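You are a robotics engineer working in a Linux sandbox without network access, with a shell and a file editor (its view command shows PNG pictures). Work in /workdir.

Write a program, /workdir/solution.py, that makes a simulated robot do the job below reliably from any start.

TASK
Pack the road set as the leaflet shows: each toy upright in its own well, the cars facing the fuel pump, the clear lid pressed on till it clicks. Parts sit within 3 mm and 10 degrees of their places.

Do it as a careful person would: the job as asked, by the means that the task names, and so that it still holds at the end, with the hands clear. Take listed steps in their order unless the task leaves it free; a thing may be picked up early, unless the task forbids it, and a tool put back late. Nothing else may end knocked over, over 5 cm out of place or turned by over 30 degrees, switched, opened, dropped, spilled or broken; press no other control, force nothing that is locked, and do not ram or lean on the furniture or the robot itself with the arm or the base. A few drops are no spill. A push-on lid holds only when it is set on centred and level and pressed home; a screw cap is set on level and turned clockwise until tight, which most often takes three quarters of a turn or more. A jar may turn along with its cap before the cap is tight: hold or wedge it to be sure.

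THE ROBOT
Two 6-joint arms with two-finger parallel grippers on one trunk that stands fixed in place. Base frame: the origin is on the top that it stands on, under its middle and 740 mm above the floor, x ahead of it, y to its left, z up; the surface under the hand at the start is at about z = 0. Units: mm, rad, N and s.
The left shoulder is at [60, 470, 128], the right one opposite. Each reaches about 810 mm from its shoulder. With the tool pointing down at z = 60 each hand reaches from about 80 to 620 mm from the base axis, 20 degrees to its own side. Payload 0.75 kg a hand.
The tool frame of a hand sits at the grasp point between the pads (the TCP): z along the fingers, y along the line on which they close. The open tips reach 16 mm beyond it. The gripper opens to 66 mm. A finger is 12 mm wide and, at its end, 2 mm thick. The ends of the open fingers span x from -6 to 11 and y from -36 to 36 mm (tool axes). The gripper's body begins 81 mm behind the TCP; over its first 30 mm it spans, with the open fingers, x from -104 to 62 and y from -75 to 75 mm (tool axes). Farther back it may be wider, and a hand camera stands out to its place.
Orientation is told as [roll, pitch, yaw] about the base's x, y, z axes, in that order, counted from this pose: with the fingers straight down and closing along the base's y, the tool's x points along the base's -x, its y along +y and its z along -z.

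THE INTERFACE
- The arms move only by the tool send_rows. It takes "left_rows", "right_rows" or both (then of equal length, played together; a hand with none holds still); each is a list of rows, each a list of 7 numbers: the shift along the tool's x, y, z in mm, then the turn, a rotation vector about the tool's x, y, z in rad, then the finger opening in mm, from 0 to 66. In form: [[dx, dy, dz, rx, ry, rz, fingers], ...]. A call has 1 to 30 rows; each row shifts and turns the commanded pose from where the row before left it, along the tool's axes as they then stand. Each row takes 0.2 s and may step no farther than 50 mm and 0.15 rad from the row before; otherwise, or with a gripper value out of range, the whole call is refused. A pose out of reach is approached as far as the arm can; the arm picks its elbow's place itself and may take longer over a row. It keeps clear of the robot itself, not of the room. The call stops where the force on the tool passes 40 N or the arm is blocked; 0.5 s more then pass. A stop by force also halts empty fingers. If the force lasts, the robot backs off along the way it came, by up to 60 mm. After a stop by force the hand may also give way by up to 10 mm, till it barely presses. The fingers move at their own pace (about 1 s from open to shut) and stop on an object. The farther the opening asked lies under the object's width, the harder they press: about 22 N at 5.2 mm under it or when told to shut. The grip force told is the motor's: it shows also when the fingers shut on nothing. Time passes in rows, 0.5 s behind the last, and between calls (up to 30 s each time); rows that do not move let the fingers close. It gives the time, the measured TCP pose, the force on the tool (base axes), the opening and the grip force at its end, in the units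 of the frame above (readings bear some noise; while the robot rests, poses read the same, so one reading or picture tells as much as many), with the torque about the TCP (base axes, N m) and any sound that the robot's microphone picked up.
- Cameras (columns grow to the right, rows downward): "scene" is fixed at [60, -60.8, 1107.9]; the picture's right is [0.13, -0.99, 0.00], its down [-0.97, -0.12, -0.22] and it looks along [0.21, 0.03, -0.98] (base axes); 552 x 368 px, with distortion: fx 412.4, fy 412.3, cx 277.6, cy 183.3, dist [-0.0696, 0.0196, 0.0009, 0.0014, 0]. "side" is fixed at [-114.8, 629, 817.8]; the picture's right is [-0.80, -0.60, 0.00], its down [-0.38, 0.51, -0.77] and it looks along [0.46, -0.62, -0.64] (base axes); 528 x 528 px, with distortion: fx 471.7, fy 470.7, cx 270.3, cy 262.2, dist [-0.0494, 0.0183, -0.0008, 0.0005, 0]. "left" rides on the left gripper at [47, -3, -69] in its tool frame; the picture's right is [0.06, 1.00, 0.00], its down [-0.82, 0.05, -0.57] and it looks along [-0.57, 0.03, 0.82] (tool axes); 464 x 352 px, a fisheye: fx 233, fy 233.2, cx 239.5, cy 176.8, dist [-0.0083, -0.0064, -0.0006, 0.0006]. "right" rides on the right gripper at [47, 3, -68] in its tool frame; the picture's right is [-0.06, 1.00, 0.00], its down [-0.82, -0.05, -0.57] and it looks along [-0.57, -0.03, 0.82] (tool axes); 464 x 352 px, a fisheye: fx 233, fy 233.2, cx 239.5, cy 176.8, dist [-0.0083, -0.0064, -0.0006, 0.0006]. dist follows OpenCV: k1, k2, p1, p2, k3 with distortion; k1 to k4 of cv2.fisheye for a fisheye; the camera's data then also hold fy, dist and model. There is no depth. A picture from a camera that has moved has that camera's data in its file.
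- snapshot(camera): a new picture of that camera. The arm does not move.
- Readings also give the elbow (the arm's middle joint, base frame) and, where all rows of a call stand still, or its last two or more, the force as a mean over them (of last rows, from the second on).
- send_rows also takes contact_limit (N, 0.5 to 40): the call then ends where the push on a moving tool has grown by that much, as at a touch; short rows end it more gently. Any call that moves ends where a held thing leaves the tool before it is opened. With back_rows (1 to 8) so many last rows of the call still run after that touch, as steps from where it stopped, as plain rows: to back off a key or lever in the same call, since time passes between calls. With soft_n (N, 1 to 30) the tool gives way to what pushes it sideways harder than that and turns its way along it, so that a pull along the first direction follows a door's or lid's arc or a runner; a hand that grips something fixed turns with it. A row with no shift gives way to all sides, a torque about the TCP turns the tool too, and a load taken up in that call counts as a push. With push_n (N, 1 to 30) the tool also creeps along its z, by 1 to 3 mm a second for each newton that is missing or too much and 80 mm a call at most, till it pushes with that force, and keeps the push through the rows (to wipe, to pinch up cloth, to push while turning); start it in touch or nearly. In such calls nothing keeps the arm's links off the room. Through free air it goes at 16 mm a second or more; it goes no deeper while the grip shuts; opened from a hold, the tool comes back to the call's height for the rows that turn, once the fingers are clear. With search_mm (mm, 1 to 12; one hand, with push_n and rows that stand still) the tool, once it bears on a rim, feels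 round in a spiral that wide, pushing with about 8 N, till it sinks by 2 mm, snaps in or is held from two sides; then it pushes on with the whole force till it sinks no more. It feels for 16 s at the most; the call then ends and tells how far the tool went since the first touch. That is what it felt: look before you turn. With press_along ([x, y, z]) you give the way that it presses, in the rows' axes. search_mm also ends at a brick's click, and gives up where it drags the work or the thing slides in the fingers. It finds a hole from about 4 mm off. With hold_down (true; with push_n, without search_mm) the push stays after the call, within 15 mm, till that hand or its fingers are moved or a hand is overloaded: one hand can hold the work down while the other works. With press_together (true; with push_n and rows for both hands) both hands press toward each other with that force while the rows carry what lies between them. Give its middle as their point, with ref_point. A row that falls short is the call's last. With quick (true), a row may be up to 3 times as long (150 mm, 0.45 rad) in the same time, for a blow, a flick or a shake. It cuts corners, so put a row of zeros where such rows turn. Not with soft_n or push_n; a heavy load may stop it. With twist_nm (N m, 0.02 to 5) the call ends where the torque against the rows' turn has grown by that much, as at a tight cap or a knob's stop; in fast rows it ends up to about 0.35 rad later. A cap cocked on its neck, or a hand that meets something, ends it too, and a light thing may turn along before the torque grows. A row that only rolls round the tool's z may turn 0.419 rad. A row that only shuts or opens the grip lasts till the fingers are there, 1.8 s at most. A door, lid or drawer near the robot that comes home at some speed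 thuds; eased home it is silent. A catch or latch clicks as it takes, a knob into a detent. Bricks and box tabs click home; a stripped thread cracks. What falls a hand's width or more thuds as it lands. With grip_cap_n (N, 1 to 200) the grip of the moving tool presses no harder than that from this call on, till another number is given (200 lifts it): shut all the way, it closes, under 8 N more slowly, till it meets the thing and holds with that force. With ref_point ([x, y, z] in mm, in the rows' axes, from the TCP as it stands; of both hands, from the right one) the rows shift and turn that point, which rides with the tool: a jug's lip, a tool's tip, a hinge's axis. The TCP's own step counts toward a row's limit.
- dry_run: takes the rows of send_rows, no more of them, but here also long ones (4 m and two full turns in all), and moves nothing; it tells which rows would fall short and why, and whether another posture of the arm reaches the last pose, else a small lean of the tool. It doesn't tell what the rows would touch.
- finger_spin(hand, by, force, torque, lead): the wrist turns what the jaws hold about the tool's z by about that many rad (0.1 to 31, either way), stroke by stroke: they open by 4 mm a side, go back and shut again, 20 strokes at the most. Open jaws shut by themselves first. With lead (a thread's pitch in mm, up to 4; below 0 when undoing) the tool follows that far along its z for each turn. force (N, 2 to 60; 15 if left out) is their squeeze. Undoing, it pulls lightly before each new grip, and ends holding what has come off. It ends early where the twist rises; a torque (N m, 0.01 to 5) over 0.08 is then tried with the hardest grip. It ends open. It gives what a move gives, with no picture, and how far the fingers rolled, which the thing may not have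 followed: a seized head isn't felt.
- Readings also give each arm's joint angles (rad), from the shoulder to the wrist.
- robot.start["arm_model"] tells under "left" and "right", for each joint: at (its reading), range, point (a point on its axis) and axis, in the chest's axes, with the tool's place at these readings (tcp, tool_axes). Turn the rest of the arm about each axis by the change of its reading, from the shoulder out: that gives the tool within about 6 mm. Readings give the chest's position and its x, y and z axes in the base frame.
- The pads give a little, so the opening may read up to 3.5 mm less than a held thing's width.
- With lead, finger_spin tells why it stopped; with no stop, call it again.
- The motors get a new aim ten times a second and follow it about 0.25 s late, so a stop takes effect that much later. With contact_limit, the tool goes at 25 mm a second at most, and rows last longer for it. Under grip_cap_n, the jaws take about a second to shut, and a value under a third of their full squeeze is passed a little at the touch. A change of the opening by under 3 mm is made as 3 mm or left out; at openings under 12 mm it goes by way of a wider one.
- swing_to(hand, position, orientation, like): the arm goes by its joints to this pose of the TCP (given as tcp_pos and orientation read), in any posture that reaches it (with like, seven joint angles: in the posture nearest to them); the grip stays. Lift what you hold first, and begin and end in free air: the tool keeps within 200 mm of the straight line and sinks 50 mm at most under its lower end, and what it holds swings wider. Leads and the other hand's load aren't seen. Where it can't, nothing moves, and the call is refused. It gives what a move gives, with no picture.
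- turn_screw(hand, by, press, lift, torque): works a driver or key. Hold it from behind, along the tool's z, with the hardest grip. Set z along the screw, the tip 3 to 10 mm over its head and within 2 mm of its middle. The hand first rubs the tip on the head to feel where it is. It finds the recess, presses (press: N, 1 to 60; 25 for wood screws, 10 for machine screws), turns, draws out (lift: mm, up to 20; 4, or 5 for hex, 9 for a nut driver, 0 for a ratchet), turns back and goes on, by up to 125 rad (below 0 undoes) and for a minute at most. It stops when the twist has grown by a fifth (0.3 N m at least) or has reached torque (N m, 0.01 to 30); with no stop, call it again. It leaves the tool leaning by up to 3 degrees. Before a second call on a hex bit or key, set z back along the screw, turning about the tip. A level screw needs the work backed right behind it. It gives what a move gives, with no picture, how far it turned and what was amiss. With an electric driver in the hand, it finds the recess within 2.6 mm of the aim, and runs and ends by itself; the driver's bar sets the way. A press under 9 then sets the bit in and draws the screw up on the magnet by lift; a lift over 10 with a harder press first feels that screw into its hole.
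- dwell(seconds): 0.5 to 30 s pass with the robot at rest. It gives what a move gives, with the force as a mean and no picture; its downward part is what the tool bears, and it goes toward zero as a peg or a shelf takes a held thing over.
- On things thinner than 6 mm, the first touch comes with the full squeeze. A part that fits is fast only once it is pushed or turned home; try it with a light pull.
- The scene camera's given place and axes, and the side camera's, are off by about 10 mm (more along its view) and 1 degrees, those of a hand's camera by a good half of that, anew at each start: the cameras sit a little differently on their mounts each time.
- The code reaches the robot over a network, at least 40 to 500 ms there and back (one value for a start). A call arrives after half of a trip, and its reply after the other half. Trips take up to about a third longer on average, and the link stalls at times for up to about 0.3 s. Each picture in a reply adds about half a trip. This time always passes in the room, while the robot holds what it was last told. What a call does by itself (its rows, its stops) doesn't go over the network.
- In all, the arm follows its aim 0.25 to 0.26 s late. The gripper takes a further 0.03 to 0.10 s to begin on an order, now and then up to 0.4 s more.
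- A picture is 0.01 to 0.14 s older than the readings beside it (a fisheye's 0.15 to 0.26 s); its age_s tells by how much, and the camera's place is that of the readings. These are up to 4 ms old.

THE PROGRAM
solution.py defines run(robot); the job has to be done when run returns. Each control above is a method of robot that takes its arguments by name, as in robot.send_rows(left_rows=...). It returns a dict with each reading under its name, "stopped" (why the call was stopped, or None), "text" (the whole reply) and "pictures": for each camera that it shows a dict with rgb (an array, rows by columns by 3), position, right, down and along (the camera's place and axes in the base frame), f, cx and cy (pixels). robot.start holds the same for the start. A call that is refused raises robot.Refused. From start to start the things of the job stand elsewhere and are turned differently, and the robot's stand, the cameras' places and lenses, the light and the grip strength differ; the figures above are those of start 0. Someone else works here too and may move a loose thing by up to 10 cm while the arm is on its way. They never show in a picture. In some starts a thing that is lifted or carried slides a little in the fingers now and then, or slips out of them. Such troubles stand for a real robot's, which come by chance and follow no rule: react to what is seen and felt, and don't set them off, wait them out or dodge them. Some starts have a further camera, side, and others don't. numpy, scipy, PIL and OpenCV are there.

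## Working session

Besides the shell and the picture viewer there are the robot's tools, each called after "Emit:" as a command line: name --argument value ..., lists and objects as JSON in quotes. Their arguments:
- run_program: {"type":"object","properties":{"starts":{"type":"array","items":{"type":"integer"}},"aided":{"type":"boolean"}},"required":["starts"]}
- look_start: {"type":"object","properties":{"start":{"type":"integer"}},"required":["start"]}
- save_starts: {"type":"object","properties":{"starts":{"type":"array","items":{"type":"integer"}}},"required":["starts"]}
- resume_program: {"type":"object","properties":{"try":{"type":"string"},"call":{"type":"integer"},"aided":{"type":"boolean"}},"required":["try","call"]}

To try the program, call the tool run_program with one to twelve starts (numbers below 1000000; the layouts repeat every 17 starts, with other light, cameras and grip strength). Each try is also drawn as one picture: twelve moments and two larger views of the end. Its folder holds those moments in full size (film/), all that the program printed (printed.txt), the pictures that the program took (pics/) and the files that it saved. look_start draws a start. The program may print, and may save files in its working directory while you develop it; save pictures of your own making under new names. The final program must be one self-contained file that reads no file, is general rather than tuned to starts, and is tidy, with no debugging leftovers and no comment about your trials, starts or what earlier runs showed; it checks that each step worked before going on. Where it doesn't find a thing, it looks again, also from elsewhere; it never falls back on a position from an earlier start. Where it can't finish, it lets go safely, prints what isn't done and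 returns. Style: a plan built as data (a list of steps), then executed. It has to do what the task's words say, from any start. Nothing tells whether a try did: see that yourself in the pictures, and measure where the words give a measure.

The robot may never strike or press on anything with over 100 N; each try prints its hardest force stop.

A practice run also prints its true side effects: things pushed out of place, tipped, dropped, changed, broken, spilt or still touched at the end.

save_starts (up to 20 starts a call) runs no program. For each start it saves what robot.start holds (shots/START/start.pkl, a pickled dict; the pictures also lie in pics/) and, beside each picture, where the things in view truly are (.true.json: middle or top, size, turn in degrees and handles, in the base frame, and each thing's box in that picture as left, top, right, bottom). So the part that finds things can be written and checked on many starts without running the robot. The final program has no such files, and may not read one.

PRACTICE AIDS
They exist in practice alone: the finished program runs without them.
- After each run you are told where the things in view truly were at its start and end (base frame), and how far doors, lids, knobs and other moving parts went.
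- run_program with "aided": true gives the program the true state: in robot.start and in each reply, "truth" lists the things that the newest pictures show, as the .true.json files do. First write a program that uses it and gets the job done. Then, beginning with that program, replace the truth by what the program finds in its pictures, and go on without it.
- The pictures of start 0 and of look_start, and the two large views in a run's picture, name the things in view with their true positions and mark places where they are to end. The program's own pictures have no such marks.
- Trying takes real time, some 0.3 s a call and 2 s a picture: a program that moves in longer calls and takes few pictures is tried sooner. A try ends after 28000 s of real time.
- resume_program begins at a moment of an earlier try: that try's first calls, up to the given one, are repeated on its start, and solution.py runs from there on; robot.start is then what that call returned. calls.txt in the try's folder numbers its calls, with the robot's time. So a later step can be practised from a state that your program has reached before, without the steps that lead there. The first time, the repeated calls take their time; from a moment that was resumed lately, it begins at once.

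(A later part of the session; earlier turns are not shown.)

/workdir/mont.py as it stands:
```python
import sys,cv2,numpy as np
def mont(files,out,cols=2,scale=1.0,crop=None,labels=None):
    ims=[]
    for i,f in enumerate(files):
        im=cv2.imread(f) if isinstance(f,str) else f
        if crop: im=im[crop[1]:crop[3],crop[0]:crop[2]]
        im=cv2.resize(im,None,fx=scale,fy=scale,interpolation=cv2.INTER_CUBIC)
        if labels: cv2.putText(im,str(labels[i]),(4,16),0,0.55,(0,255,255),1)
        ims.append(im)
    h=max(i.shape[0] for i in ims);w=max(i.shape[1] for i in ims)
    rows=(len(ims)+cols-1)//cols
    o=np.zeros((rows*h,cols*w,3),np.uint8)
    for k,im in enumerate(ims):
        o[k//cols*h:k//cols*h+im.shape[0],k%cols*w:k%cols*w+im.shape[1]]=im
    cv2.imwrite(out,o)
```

View /workdir/v/a.png

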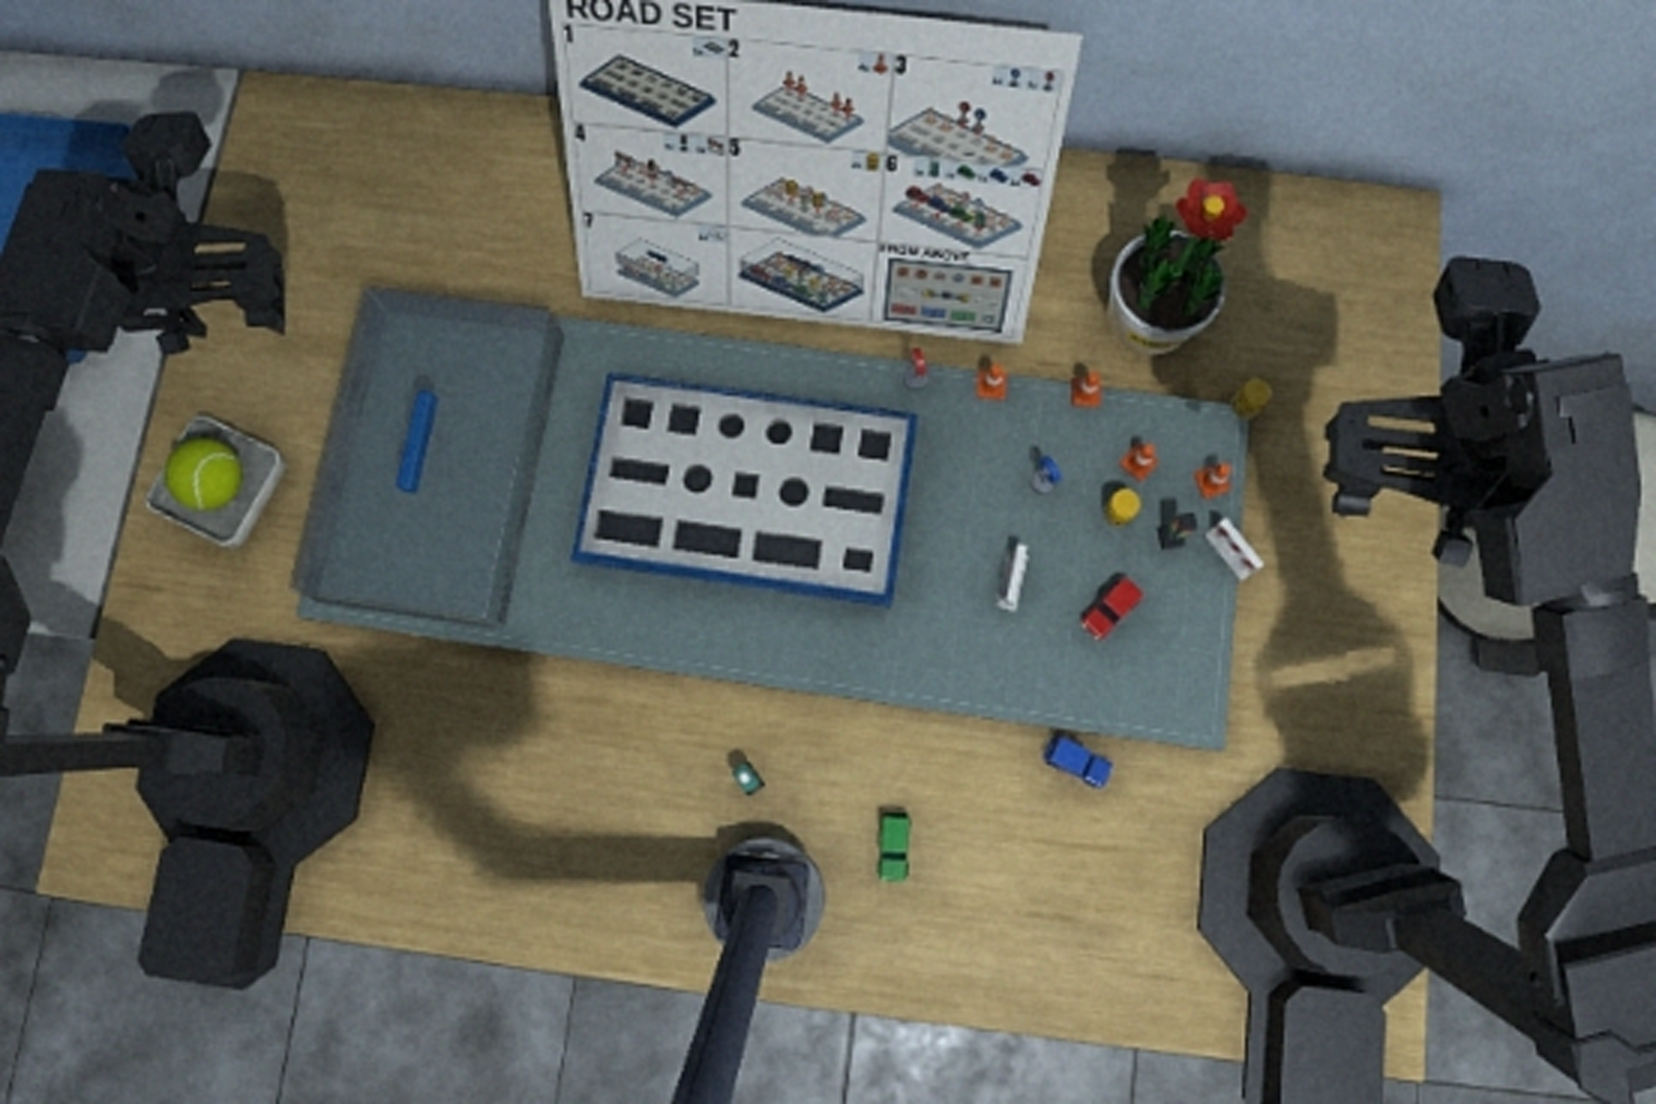

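View /workdir/v/b.png

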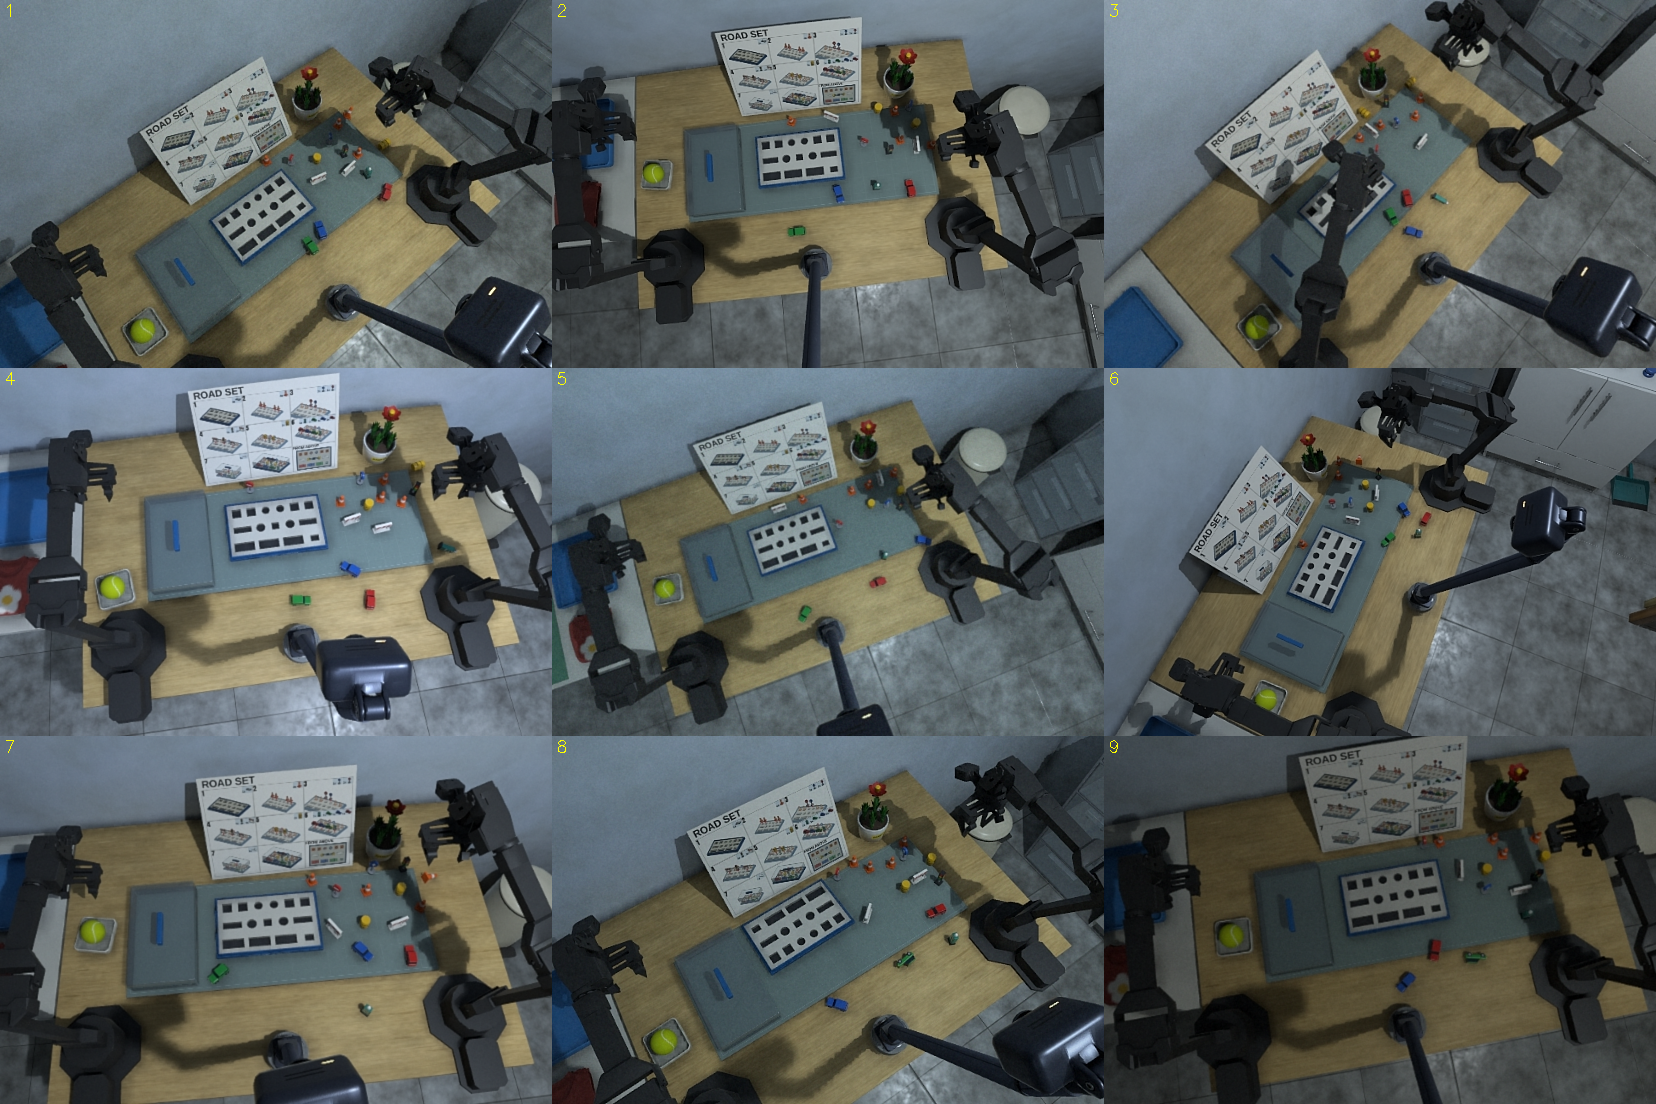

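View /workdir/v/c.png

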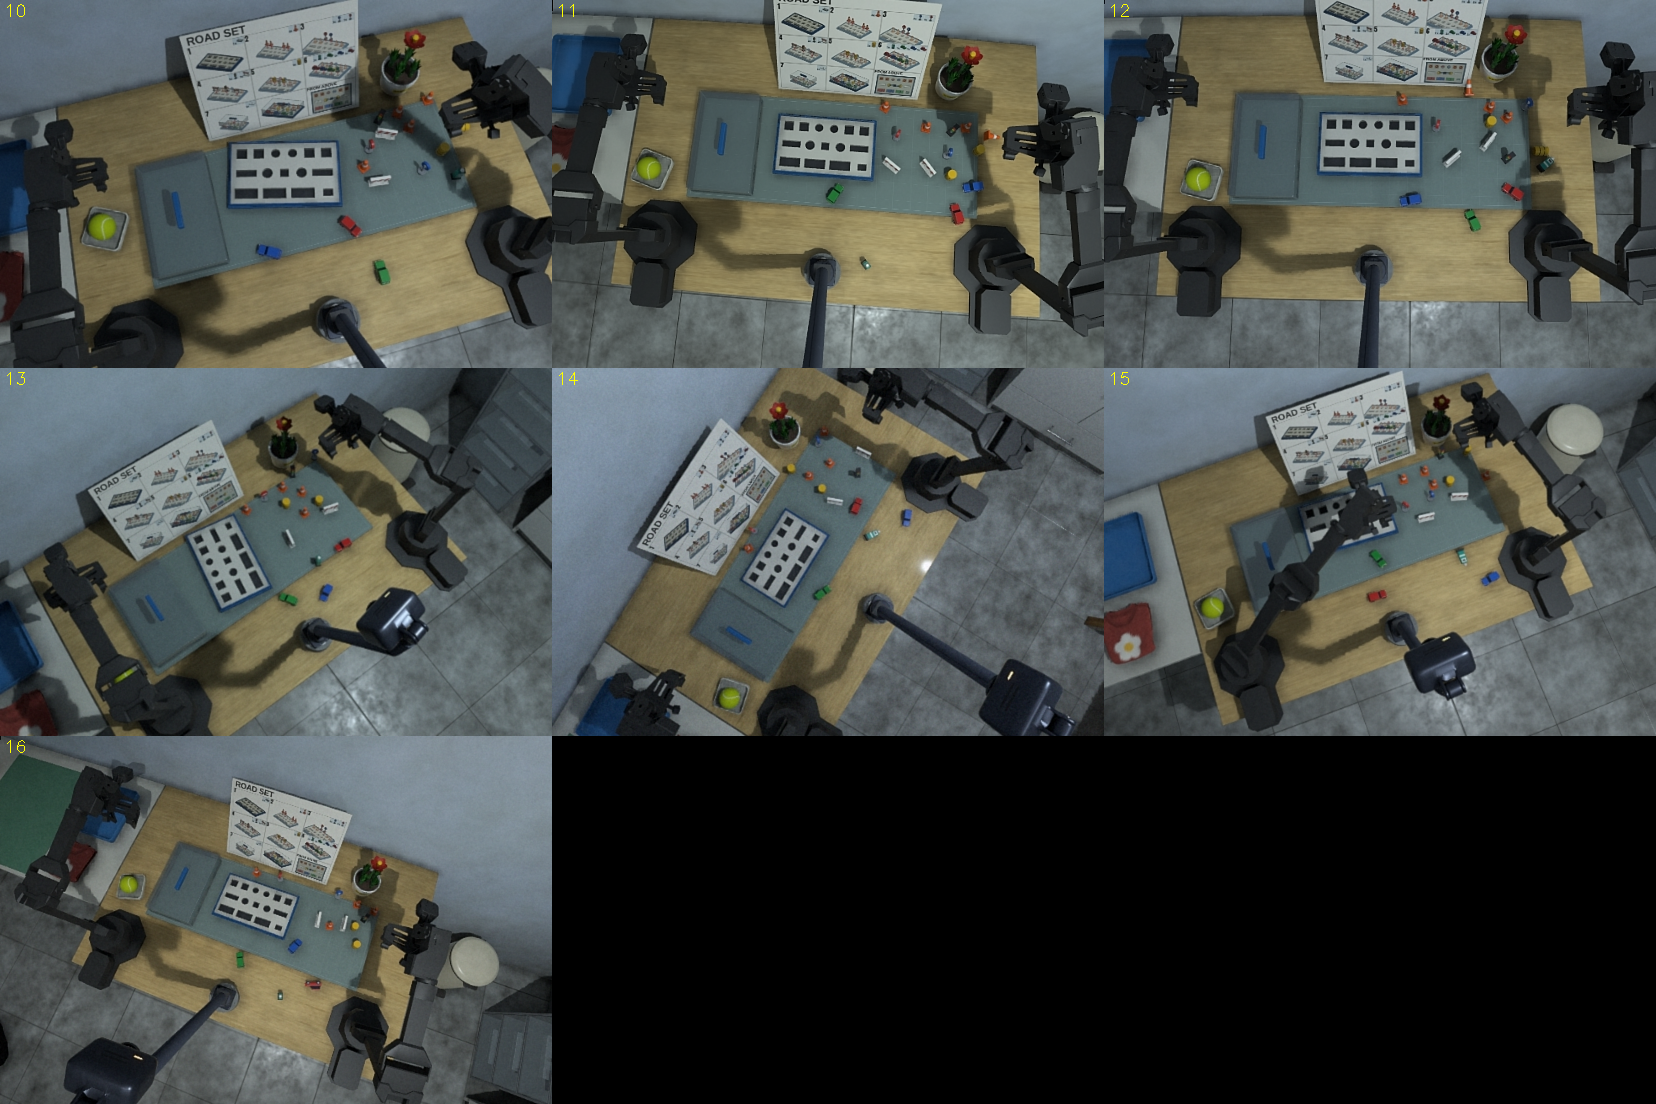

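```bash
cd /workdir; cat > tab.py <<'E'
import json,pickle,sys
for i in map(int,sys.argv[1:]):
    s=pickle.load(open(f'shots/{i}/start.pkl','rb'))
    th={}
    t=json.load(open(f'shots/{i}/pics/000_scene.true.json'))['things']
    print('==',i,'L',s['left_tcp_pos'],s['left_orientation'],'R',s['right_tcp_pos'],s['right_orientation'],list(s['pictures']), len(t))
    print('  '+'; '.join(f"{x['name'].replace('little ','').replace('traffic ','').replace('road ','').replace('toy ','')} {int(x['centre'][0])},{int(x['centre'][1])},{int(x['centre'][2])} y{int(x['yaw'])}"+(f" TILT{x['tilt']} {x['size']}" if x['tilt'] else '') for x in t))
E
python3 tab.py $(seq 0 16)
```

```text
== 0 L [394.2, 470.7, 202.1] [0.002, 0.019, -0.004] R [308.7, -390.7, 333.9] [-0.003, 0.016, 0.002] ['scene', 'right', 'left', 'side'] 16
  set base 355,66,20 y-91; cone 481,-146,31 y-87; cone 485,-233,31 y-176; cone 423,-286,31 y145; cone 413,-354,31 y-153; stop sign 480,-76,37 y21; arrow sign 393,-201,37 y36; barrier 299,-181,28 y173; drum 373,-270,28 y-91; barrier 349,-374,28 y43; drum 490,-381,28 y11; light 357,-320,39 y15; red car 283,-271,24 y142; blue car 146,-253,15 y-110; green car 56,-103,15 y-176; fuel pump 97,29,28 y-136
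== 1 L [396.1, 471.8, 281.6] [-0.002, 0.021, 0.002] R [273.0, -376.6, 288.6] [-0.005, 0.014, 0.0] ['scene', 'right', 'left', 'side'] 16
  set base 354,20,20 y-90; cone 496,-103,31 y-97; cone 328,-360,31 y1; cone 466,-445,27 y-129 TILT21 [26.0, 26.0, 44.0]; cone 454,-384,31 y-75; stop sign 442,-164,37 y-63; arrow sign 423,-316,37 y153; barrier 339,-194,28 y77; drum 300,-458,13 y-5 TILT90 [26.0, 26.0, 38.0]; barrier 304,-295,28 y-84; drum 395,-235,28 y-21; light 357,-322,39 y163; red car 169,-335,21 y-61 TILT20 [58.0, 26.0, 29.0]; blue car 204,-89,24 y-22; green car 186,-34,24 y-5; fuel pump 253,-331,37 y168
== 2 L [396.2, 469.2, 279.4] [0.002, 0.019, 0.002] R [252.2, -394.6, 284.6] [-0.009, 0.014, -0.005] ['scene', 'right', 'left', 'side'] 16
  set base 354,20,20 y-90; cone 485,36,31 y-22; cone 481,-321,31 y-172; cone 377,-325,31 y8; cone 348,-428,31 y79; stop sign 378,-200,37 y-120; arrow sign 490,-372,37 y-16; barrier 484,-102,28 y-120; drum 493,-263,28 y-1; barrier 350,-375,28 y-3; drum 425,-383,28 y99; light 343,-281,39 y-180; red car 207,-332,24 y4; blue car 216,-96,24 y-170; green car 110,54,15 y90; fuel pump 226,-222,37 y87
== 3 L [287.4, -0.4, 217.6] [0.021, 0.011, -0.007] R [335.9, -432.6, 310.9] [-0.005, 0.018, 0.0] ['scene', 'right', 'left', 'side'] 16
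  set base 354,20,20 y-90; cone 473,-164,31 y-140; cone 454,-248,31 y-93; cone 420,-425,31 y152; cone 387,-358,31 y16; stop sign 394,-166,37 y-57; arrow sign 413,-286,37 y-12; barrier 459,-209,28 y-179; drum 532,-248,13 y-90 TILT90 [26.0, 26.0, 38.0]; barrier 304,-295,28 y-84; drum 494,-454,13 y0 TILT90 [26.0, 26.0, 38.0]; light 496,-325,39 y129; red car 209,-113,24 y-37; blue car 122,-44,15 y-154; green car 205,-34,24 y159; fuel pump 127,-186,11 y13 TILT93 [24.0, 18.0, 55.0]
== 4 L [395.8, 468.6, 248.5] [0.002, 0.018, 0.002] R [285.9, -408.3, 254.9] [-0.007, 0.016, 0.0] ['scene', 'right', 'left', 'side'] 16
  set base 354,20,20 y-90; cone 408,-190,31 y-7; cone 406,-317,31 y-19; cone 382,-378,31 y-112; cone 466,-341,31 y118; stop sign 487,80,37 y63; arrow sign 472,-265,37 y-178; barrier 343,-209,28 y-78; drum 506,-466,13 y12 TILT90 [26.0, 26.0, 38.0]; barrier 304,-295,28 y-84; drum 382,-269,28 y-58; light 414,-424,39 y-122; red car 97,-215,15 y-14; blue car 191,-176,24 y50; green car 122,-19,15 y-97; fuel pump 217,-483,11 y-119 TILT93 [24.0, 18.0, 55.0]
== 5 L [395.0, 469.6, 251.4] [0.003, 0.021, -0.007] R [270.2, -395.6, 258.6] [-0.005, 0.014, 0.002] ['scene', 'right', 'left', 'side'] 16
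  set base 354,20,20 y-90; cone 486,-67,31 y19; cone 454,-248,31 y-93; cone 454,-316,31 y-84; cone 467,-422,31 y69; stop sign 347,-159,37 y43; arrow sign 359,-347,37 y-81; barrier 482,25,28 y-91; drum 379,-294,28 y-118; barrier 462,-364,28 y173; drum 390,-414,28 y49; light 335,-391,39 y128; red car 106,-215,15 y90; blue car 189,-422,24 y-122; green car 91,62,15 y129; fuel pump 185,-270,37 y-31
== 6 L [394.0, 471.2, 201.7] [0.0, 0.021, -0.002] R [269.0, -389.4, 303.7] [-0.007, 0.014, 0.002] ['scene', 'right', 'left', 'side'] 16
  set base 354,20,20 y-90; cone 476,-26,31 y-112; cone 513,-422,22 y90; cone 441,-469,9 y-159 TILT102 [26.0, 26.0, 44.0]; cone 479,-350,31 y11; stop sign 441,-216,37 y31; arrow sign 379,-248,37 y-81; barrier 341,-184,28 y-172; drum 359,-346,28 y120; barrier 304,-329,28 y108; drum 302,-259,28 y-154; light 329,-410,39 y-113; red car 88,-302,15 y-96; blue car 178,-303,24 y146; green car 188,-162,24 y66; fuel pump 93,-227,28 y27
== 7 L [394.3, 468.6, 201.8] [0.002, 0.021, 0.002] R [336.7, -368.0, 330.9] [-0.006, 0.016, -0.002] ['scene', 'right', 'left', 'side'] 16
  set base 354,20,20 y-90; cone 478,-119,31 y-157; cone 430,-273,31 y107; cone 366,-418,31 y-126; cone 465,-474,9 y14 TILT102 [26.0, 26.0, 44.0]; stop sign 429,-182,37 y-131; arrow sign 497,-299,37 y80; barrier 318,-160,28 y-147; drum 328,-247,28 y16; barrier 318,-340,28 y-73; drum 421,-367,28 y7; light 497,-395,39 y-79; red car 223,-356,24 y-3; blue car 246,-229,24 y-141; green car 219,161,24 y128; fuel pump 88,-212,28 y-136
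== 8 L [395.5, 471.6, 242.6] [-0.002, 0.019, 0.002] R [304.3, -459.7, 249.6] [-0.003, 0.016, 0.0] ['scene', 'right', 'left', 'side'] 16
  set base 406,43,20 y92; cone 497,-217,31 y-22; cone 454,-248,31 y-93; cone 429,-316,31 y-55; cone 474,-399,31 y61; stop sign 480,-143,37 y-50; arrow sign 430,-364,37 y-5; barrier 321,-149,28 y-50; drum 335,-298,28 y125; barrier 341,-358,28 y90; drum 371,-428,28 y-167; light 298,-406,39 y-165; red car 219,-331,24 y79; blue car 144,71,15 y40; green car 143,-161,13 y97 TILT90 [58.0, 26.0, 29.0]; fuel pump 123,-317,28 y-22
== 9 L [395.0, 469.3, 239.1] [0.002, 0.021, -0.004] R [348.7, -436.8, 246.7] [-0.003, 0.016, 0.0] ['scene', 'right', 'left', 'side'] 16
  set base 354,-30,20 y-90; cone 494,-192,31 y20; cone 476,-349,31 y126; cone 425,-366,31 y165; cone 458,-475,31 y-47; stop sign 494,-143,37 y-1; arrow sign 328,-288,37 y-70; barrier 395,-232,28 y-11; drum 384,-303,28 y136; barrier 310,-387,28 y93; drum 393,-478,28 y-144; light 342,-441,39 y161; red car 184,-115,24 y159; blue car 113,-20,15 y126; green car 144,-220,13 y-104 TILT90 [58.0, 26.0, 29.0]; fuel pump 237,-386,37 y89
== 10 L [394.0, 470.2, 201.7] [0.002, 0.021, 0.003] R [284.8, -306.5, 329.9] [-0.009, 0.016, 0.004] ['scene', 'right', 'left', 'side'] 16
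  set base 385,29,20 y-103; cone 353,-176,31 y113; cone 497,-408,31 y2; cone 478,-313,31 y-124; cone 430,-329,31 y-32; stop sign 396,-204,37 y0; arrow sign 305,-320,37 y-158; barrier 304,-200,28 y-96; drum 398,-469,13 y-4 TILT90 [26.0, 26.0, 38.0]; barrier 424,-259,28 y-114; drum 344,-389,28 y-164; light 470,-256,39 y45; red car 209,-95,24 y-148; blue car 197,115,24 y60; green car 81,-138,15 y-1; fuel pump 269,-403,37 y-99
== 11 L [394.3, 470.3, 201.9] [0.002, 0.021, -0.005] R [285.1, -408.4, 331.5] [-0.005, 0.016, 0.0] ['scene', 'right', 'left', 'side'] 16
  set base 354,20,20 y-90; cone 489,-148,31 y-118; cone 445,-390,31 y-86; cone 436,-272,31 y83; cone 428,-474,9 y0 TILT102 [26.0, 26.0, 44.0]; stop sign 400,-185,37 y158; arrow sign 357,-335,37 y175; barrier 312,-174,28 y54; drum 376,-425,28 y89; barrier 313,-279,28 y40; drum 296,-344,28 y-125; light 429,-347,39 y138; red car 186,-367,24 y17; blue car 268,-412,24 y102; green car 218,-19,24 y-31; fuel pump 27,-119,28 y-138
== 12 L [394.1, 469.0, 202.1] [0.002, 0.019, -0.005] R [317.6, -437.2, 327.7] [-0.004, 0.017, -0.001] ['scene', 'right', 'left', 'side'] 16
  set base 341,16,20 y-90; cone 471,-73,31 y-169; cone 454,-322,31 y151; cone 511,-262,22 y-176 TILT60 [26.0, 26.0, 44.0]; cone 425,-370,31 y-48; stop sign 391,-168,37 y165; arrow sign 458,-425,37 y21; barrier 300,-211,28 y-48; drum 406,-318,28 y-72; barrier 350,-312,28 y-38; drum 330,-464,13 y-179 TILT90 [26.0, 26.0, 38.0]; light 305,-365,39 y129; red car 210,-377,24 y55; blue car 184,-97,24 y101; green car 131,-267,15 y24; fuel pump 295,-481,8 y39 TILT93 [24.0, 18.0, 55.0]
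== 13 L [395.7, 468.7, 272.1] [0.004, 0.019, 0.0] R [365.6, -338.1, 278.5] [-0.009, 0.016, 0.002] ['scene', 'right', 'left', 'side'] 16
  set base 358,87,20 y-9; cone 474,-65,31 y117; cone 352,-219,31 y-89; cone 473,-215,31 y19; cone 420,-259,31 y126; stop sign 476,-140,37 y85; arrow sign 513,-385,28 y56; barrier 301,-120,28 y-12; drum 356,-281,28 y-177; barrier 312,-297,28 y-105; drum 412,-185,28 y-15; light 496,-273,39 y-112; red car 184,-251,24 y83; blue car 90,-109,15 y118; green car 142,0,15 y31; fuel pump 186,-148,37 y155
== 14 L [395.3, 471.7, 235.0] [-0.002, 0.019, 0.0] R [321.7, -477.3, 242.2] [-0.002, 0.018, 0.0] ['scene', 'right', 'left', 'side'] 16
  set base 354,20,20 y-90; cone 477,59,31 y-24; cone 434,-262,31 y-144; cone 397,-338,31 y-97; cone 473,-425,31 y120; stop sign 492,-2,37 y-176; arrow sign 467,-376,37 y138; barrier 311,-232,28 y-158; drum 495,-248,28 y157; barrier 316,-427,28 y-175; drum 369,-243,28 y120; light 295,-354,39 y-54; red car 239,-256,24 y-81; blue car 72,-315,15 y113; green car 184,53,24 y-111; fuel pump 142,-204,8 y-33 TILT93 [24.0, 18.0, 55.0]
== 15 L [287.7, -4.8, 218.3] [0.023, 0.012, -0.007] R [383.1, -354.0, 288.0] [-0.009, 0.017, 0.004] ['scene', 'right', 'left', 'side'] 16
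  set base 386,39,20 y-93; cone 454,-180,31 y-102; cone 375,-443,22 y-92; cone 456,-256,31 y165; cone 402,-266,31 y-89; stop sign 358,-149,37 y34; arrow sign 363,-240,37 y-174; barrier 304,-200,28 y-96; drum 476,-413,28 y-96; barrier 333,-327,28 y72; drum 390,-317,28 y-98; light 493,-327,39 y-83; red car 121,33,15 y-92; blue car 50,-318,15 y99; green car 229,-10,24 y-162; fuel pump 144,-263,8 y-92 TILT93 [24.0, 18.0, 55.0]
== 16 L [396.3, 468.3, 284.9] [0.002, 0.021, 0.0] R [292.1, -441.6, 291.3] [-0.004, 0.013, 0.0] ['scene', 'right', 'left', 'side'] 16
  set base 354,20,20 y-90; cone 480,66,31 y63; cone 374,-266,31 y17; cone 490,-340,31 y12; cone 486,-408,31 y89; stop sign 487,-29,37 y179; arrow sign 498,-259,37 y-74; barrier 379,-219,28 y6; drum 336,-377,28 y148; barrier 398,-314,28 y-176; drum 399,-352,28 y4; light 443,-380,39 y163; red car 146,-276,13 y111 TILT90 [58.0, 26.0, 29.0]; blue car 257,-170,24 y-23; green car 142,0,15 y27; fuel pump 71,-180,28 y18
```

Emit:
look_start --start 8

```text
time: 0.0
left_tcp_pos: [395.5, 471.6, 242.6]
left_orientation: [-0.002, 0.019, 0.002]
left_contact_force: [-0.9, 0.0, -0.8]
left_wrist_torque: [-0.01, 0.01, 0.0]
left_width: 65.9
left_grasp_force: 0.1
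left_joint angles: [-0.005, -0.066, 0.0, 1.6, 0.002, 1.627, -0.005]
left_elbow: [100.0, 469.9, 430.8]
right_tcp_pos: [304.3, -459.7, 249.6]
right_orientation: [-0.003, 0.016, 0.0]
right_contact_force: [0.0, -0.4, 0.4]
right_wrist_torque: [0.0, -0.02, -0.01]
right_width: 65.9
right_grasp_force: 0.0
right_joint angles: [0.044, -0.365, 0.0, 1.869, -0.003, 1.653, 0.042]
right_elbow: [9.0, -472.0, 430.1]
chest position: [-0.1, -0.1, 128.0]
chest axes: [[1.0, 0.0, 0.0], [0.0, 1.0, 0.0], [0.0, 0.0, 1.0]]
pictures: runs/002_start8/pics/000_scene.png, runs/002_start8/pics/000_right.png, runs/002_start8/pics/000_left.png, runs/002_start8/pics/000_side.png
```

View /workdir/runs/002_start8/pics/000_scene.png

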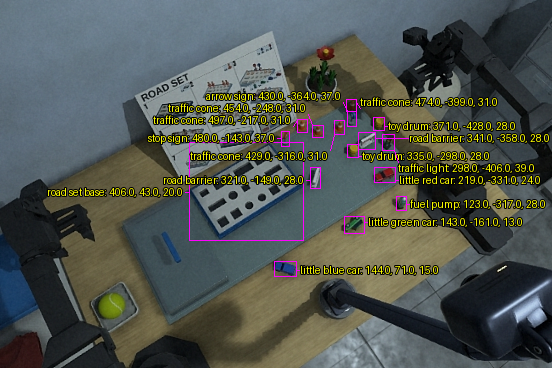

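```bash
cd /workdir; python3 -c "
from mont import *
mont([f'shots/{i}/pics/000_side.png' for i in range(0,6)],'v/a.png',3,1,labels=range(0,6))
mont([f'shots/{i}/pics/000_right.png' for i in range(0,9)],'v/b.png',3,1.2,labels=range(0,9))
"
```

```text
(no output)
```

View /workdir/v/a.png

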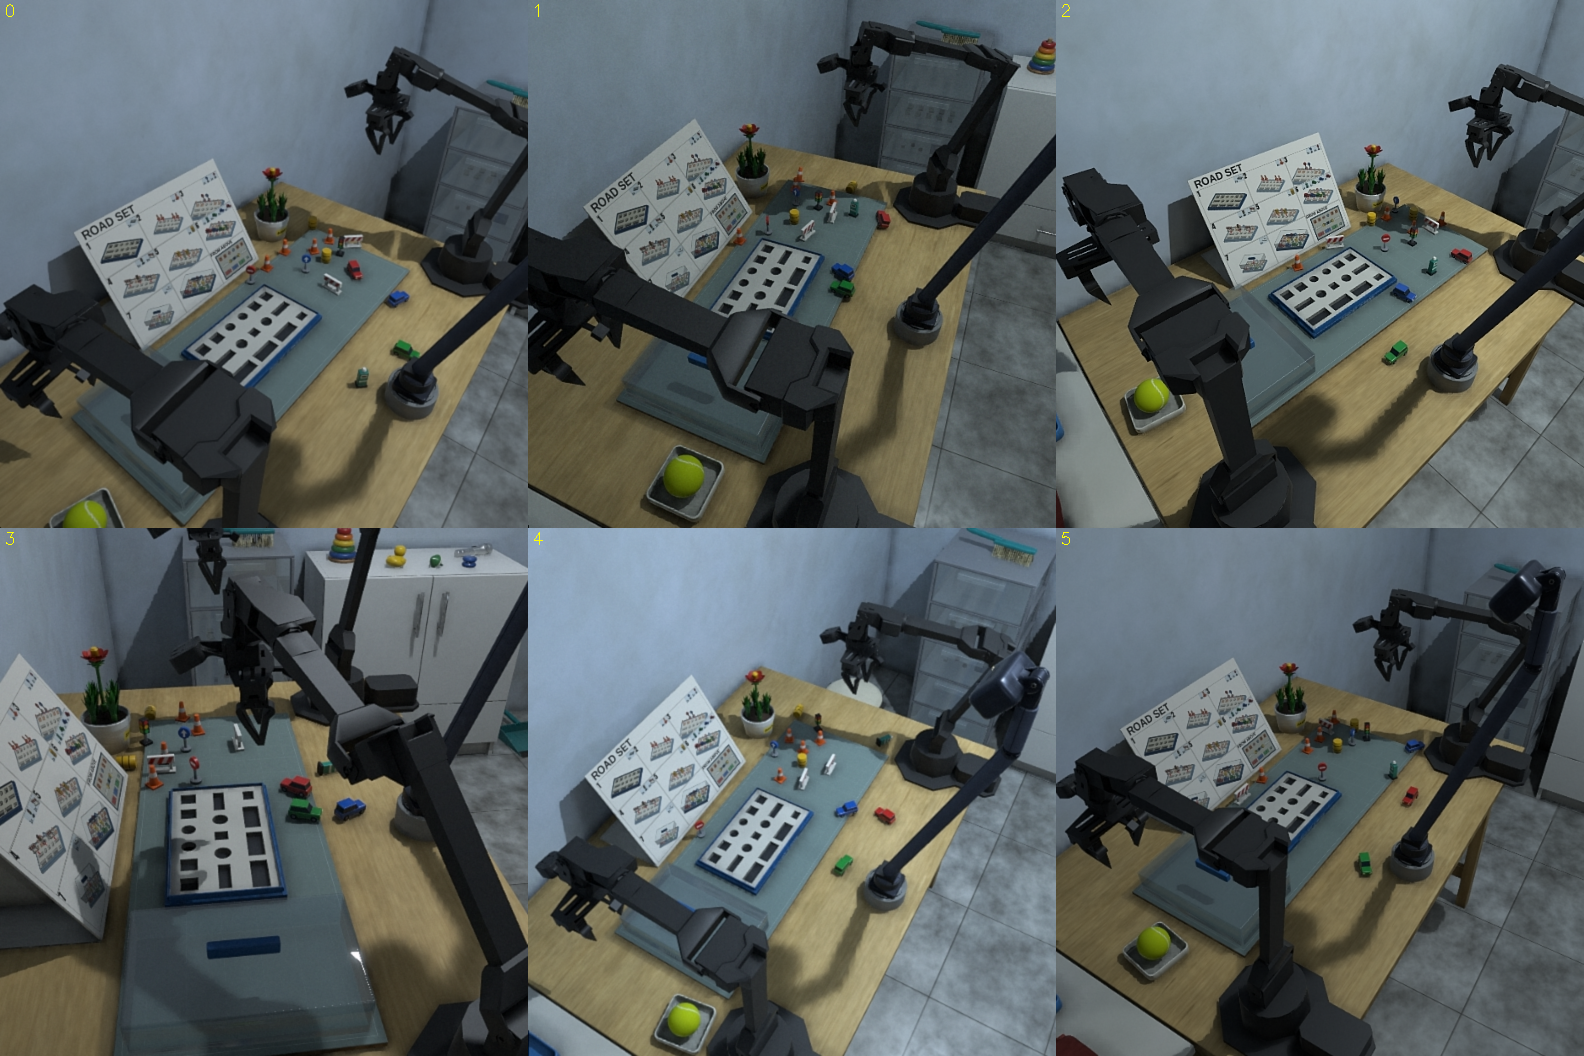

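View /workdir/v/b.png

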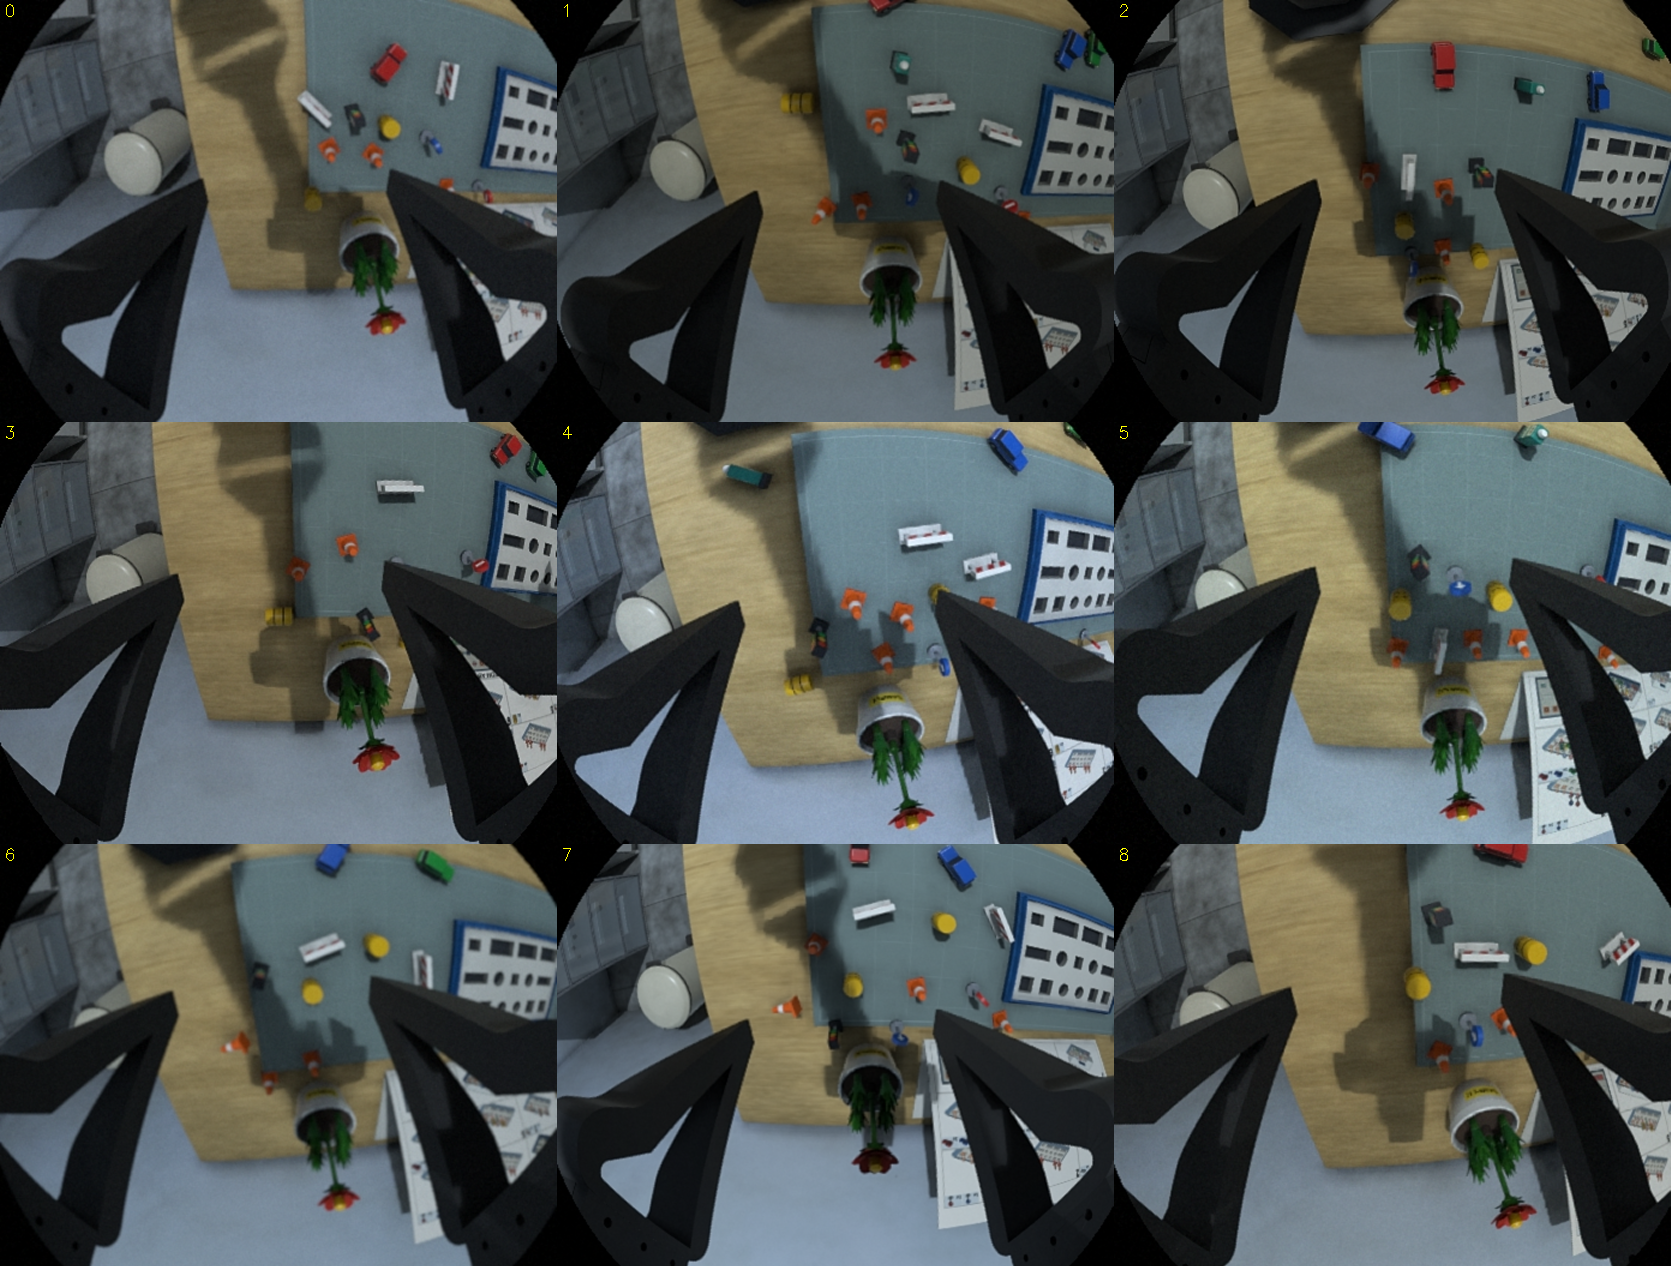

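```bash
cd /workdir; cat > xlib.py <<'E'
import numpy as np, pickle, time
from scipy.spatial.transform import Rotation as Rot
R0=np.diag([-1.,1.,-1.])
def rpy2R(o): return Rot.from_euler('xyz',o).as_matrix()@R0
def R2rpy(R): return Rot.from_matrix(R@R0.T).as_euler('xyz')
def Rz(a): return Rot.from_rotvec([0,0,a]).as_matrix()
def Ry(a): return Rot.from_rotvec([0,a,0]).as_matrix()
def Rx(a): return Rot.from_rotvec([a,0,0]).as_matrix()
def toolR(yaw,pitch=0.): return Rz(np.radians(yaw))@Ry(np.radians(pitch))@R0
class X:
    def __init__(s,robot):
        s.r=robot; s.last=robot.start; s.log=[]
        s.cmd={h:s.meas(h) for h in('left','right')}; s.w={'left':66,'right':66}
    def meas(s,h): return np.array(s.last[h+'_tcp_pos'],float),rpy2R(s.last[h+'_orientation'])
    def rec(s,tag,rep):
        s.last=rep
        d={k:v for k,v in rep.items() if k not in('pictures',)}
        d['tag']=tag; d['cmd']={h:(s.cmd[h][0].copy(),s.cmd[h][1].copy()) for h in s.cmd}
        d['pictures']=rep.get('pictures'); s.log.append(d); return rep
    def rows(s,h,p,R,w=None,step=40,rstep=0.13):
        if w is not None: s.w[h]=w
        p0,Ra=s.cmd[h]; rv=Rot.from_matrix(Ra.T@R).as_rotvec(); d=np.array(p,float)-p0
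        n=int(max(1,np.ceil(np.linalg.norm(d)/step),np.ceil(np.linalg.norm(rv)/rstep)))
        out=[]
        for i in range(n):
            Ri=Ra@Rot.from_rotvec(rv*i/n).as_matrix()
            out.append([*map(float,Ri.T@d/n),*map(float,rv/n),float(s.w[h])])
        s.cmd[h]=(np.array(p,float),R); return out
    def go(s,h,p,R,w=None,step=40,rstep=0.13,still=0,tag='',**kw):
        rows=s.rows(h,p,R,w,step,rstep)+[[0,0,0,0,0,0,float(s.w[h])]]*still
        for i in range(0,len(rows),30):
            rep=s.rec(tag,s.r.send_rows(**{h+'_rows':rows[i:i+30]},**kw))
        pm,Rm=s.meas(h)
        print(tag,h,'t',rep['time'],'cmd',np.round(p,1),'err',np.round(pm-p,1),'rot',np.round(np.degrees(Rot.from_matrix(Rm@R.T).as_rotvec()),2),'F',rep[h+'_contact_force'],'w',rep[h+'_width'],rep[h+'_grasp_force'],rep['stopped'])
        return rep
    def snap(s,c,tag=''):
        keep=s.last; rep=s.r.snapshot(camera=c); s.rec(tag,rep)
        if 'left_tcp_pos' not in rep: s.last=keep
        return rep
    def save(s): pickle.dump((s.r.start,s.log),open('log.pkl','wb'))
E
cat > e1.py <<'E'
def run(robot):
    x=X(robot)
    try:
        h='right'
        p,R=x.cmd[h]
        for i in range(3): rep=x.go(h,p,R,tag='zero')
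        print(rep['text'],list(rep),list(rep['pictures']))
        rep=x.snap('right'); print(rep['text'],list(rep))
        x.go(h,[330,-150,220],toolR(45),tag='mv'); x.snap(h)
        x.go(h,[330,-30,160],toolR(55),tag='mv'); x.snap(h)
        p=np.array([330,-30,120.]);R=toolR(55)
        x.go(h,p,R,tag='mv'); x.snap(h)
        for ax in range(3):
            for d in [1,1,1,1,-1,-1,-1,-1,-1,-1,2]:
                p=p.copy();p[ax]+=d; x.go(h,p,R,tag='step%d %d'%(ax,d))
        x.go(h,[340,-30,80],toolR(0),tag='low'); x.snap(h)
        x.go(h,[340,-30,80],toolR(90),tag='low'); x.snap(h)
        x.go(h,[340,-30,80],toolR(180),tag='low'); x.snap(h)
        x.go(h,[340,-30,160],toolR(90),tag='mv')
        x.go(h,[470,-50,170],toolR(0,-10),tag='leaf'); x.snap(h)
        x.go(h,[490,-60,110],toolR(0,-10),tag='leaf'); x.snap(h)
        x.go(h,[500,-60,210],toolR(0,-10),tag='leaf'); x.snap(h)
        x.go(h,[300,-380,250],toolR(0),tag='home')
        h='left'
        x.go(h,[400,300,240],toolR(0),tag='lid'); x.snap(h)
        x.go(h,[340,300,200],toolR(-90),tag='lid'); x.snap(h)
        x.go(h,[490,130,200],toolR(0,-10),tag='leaf'); x.snap(h)
        x.go(h,[490,130,120],toolR(0,-10),tag='leaf'); x.snap(h)
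        x.go(h,[490,50,160],toolR(0,-10),tag='leaf'); x.snap(h)
        x.go(h,[340,100,140],toolR(-55),tag='tray'); x.snap(h)
        x.go(h,[340,100,140],toolR(-55),w=25,still=5,tag='tray'); x.snap(h)
        x.go(h,[340,100,140],toolR(-55),w=0,still=5,tag='tray'); x.snap(h)
        print(robot.dry_run(left_rows=[[0,-500,0,0,0,0,30]])['text'])
        rep=robot.swing_to(hand='left',position=[394,470,250],orientation=[0,0,0]); print(rep['text'])
        rep=robot.send_rows(left_rows=[[0,0,0,0,0,0,30]]); print(rep['text'])
    finally: x.save()
E
cat xlib.py e1.py > solution.py
```

```text
(no output)
```

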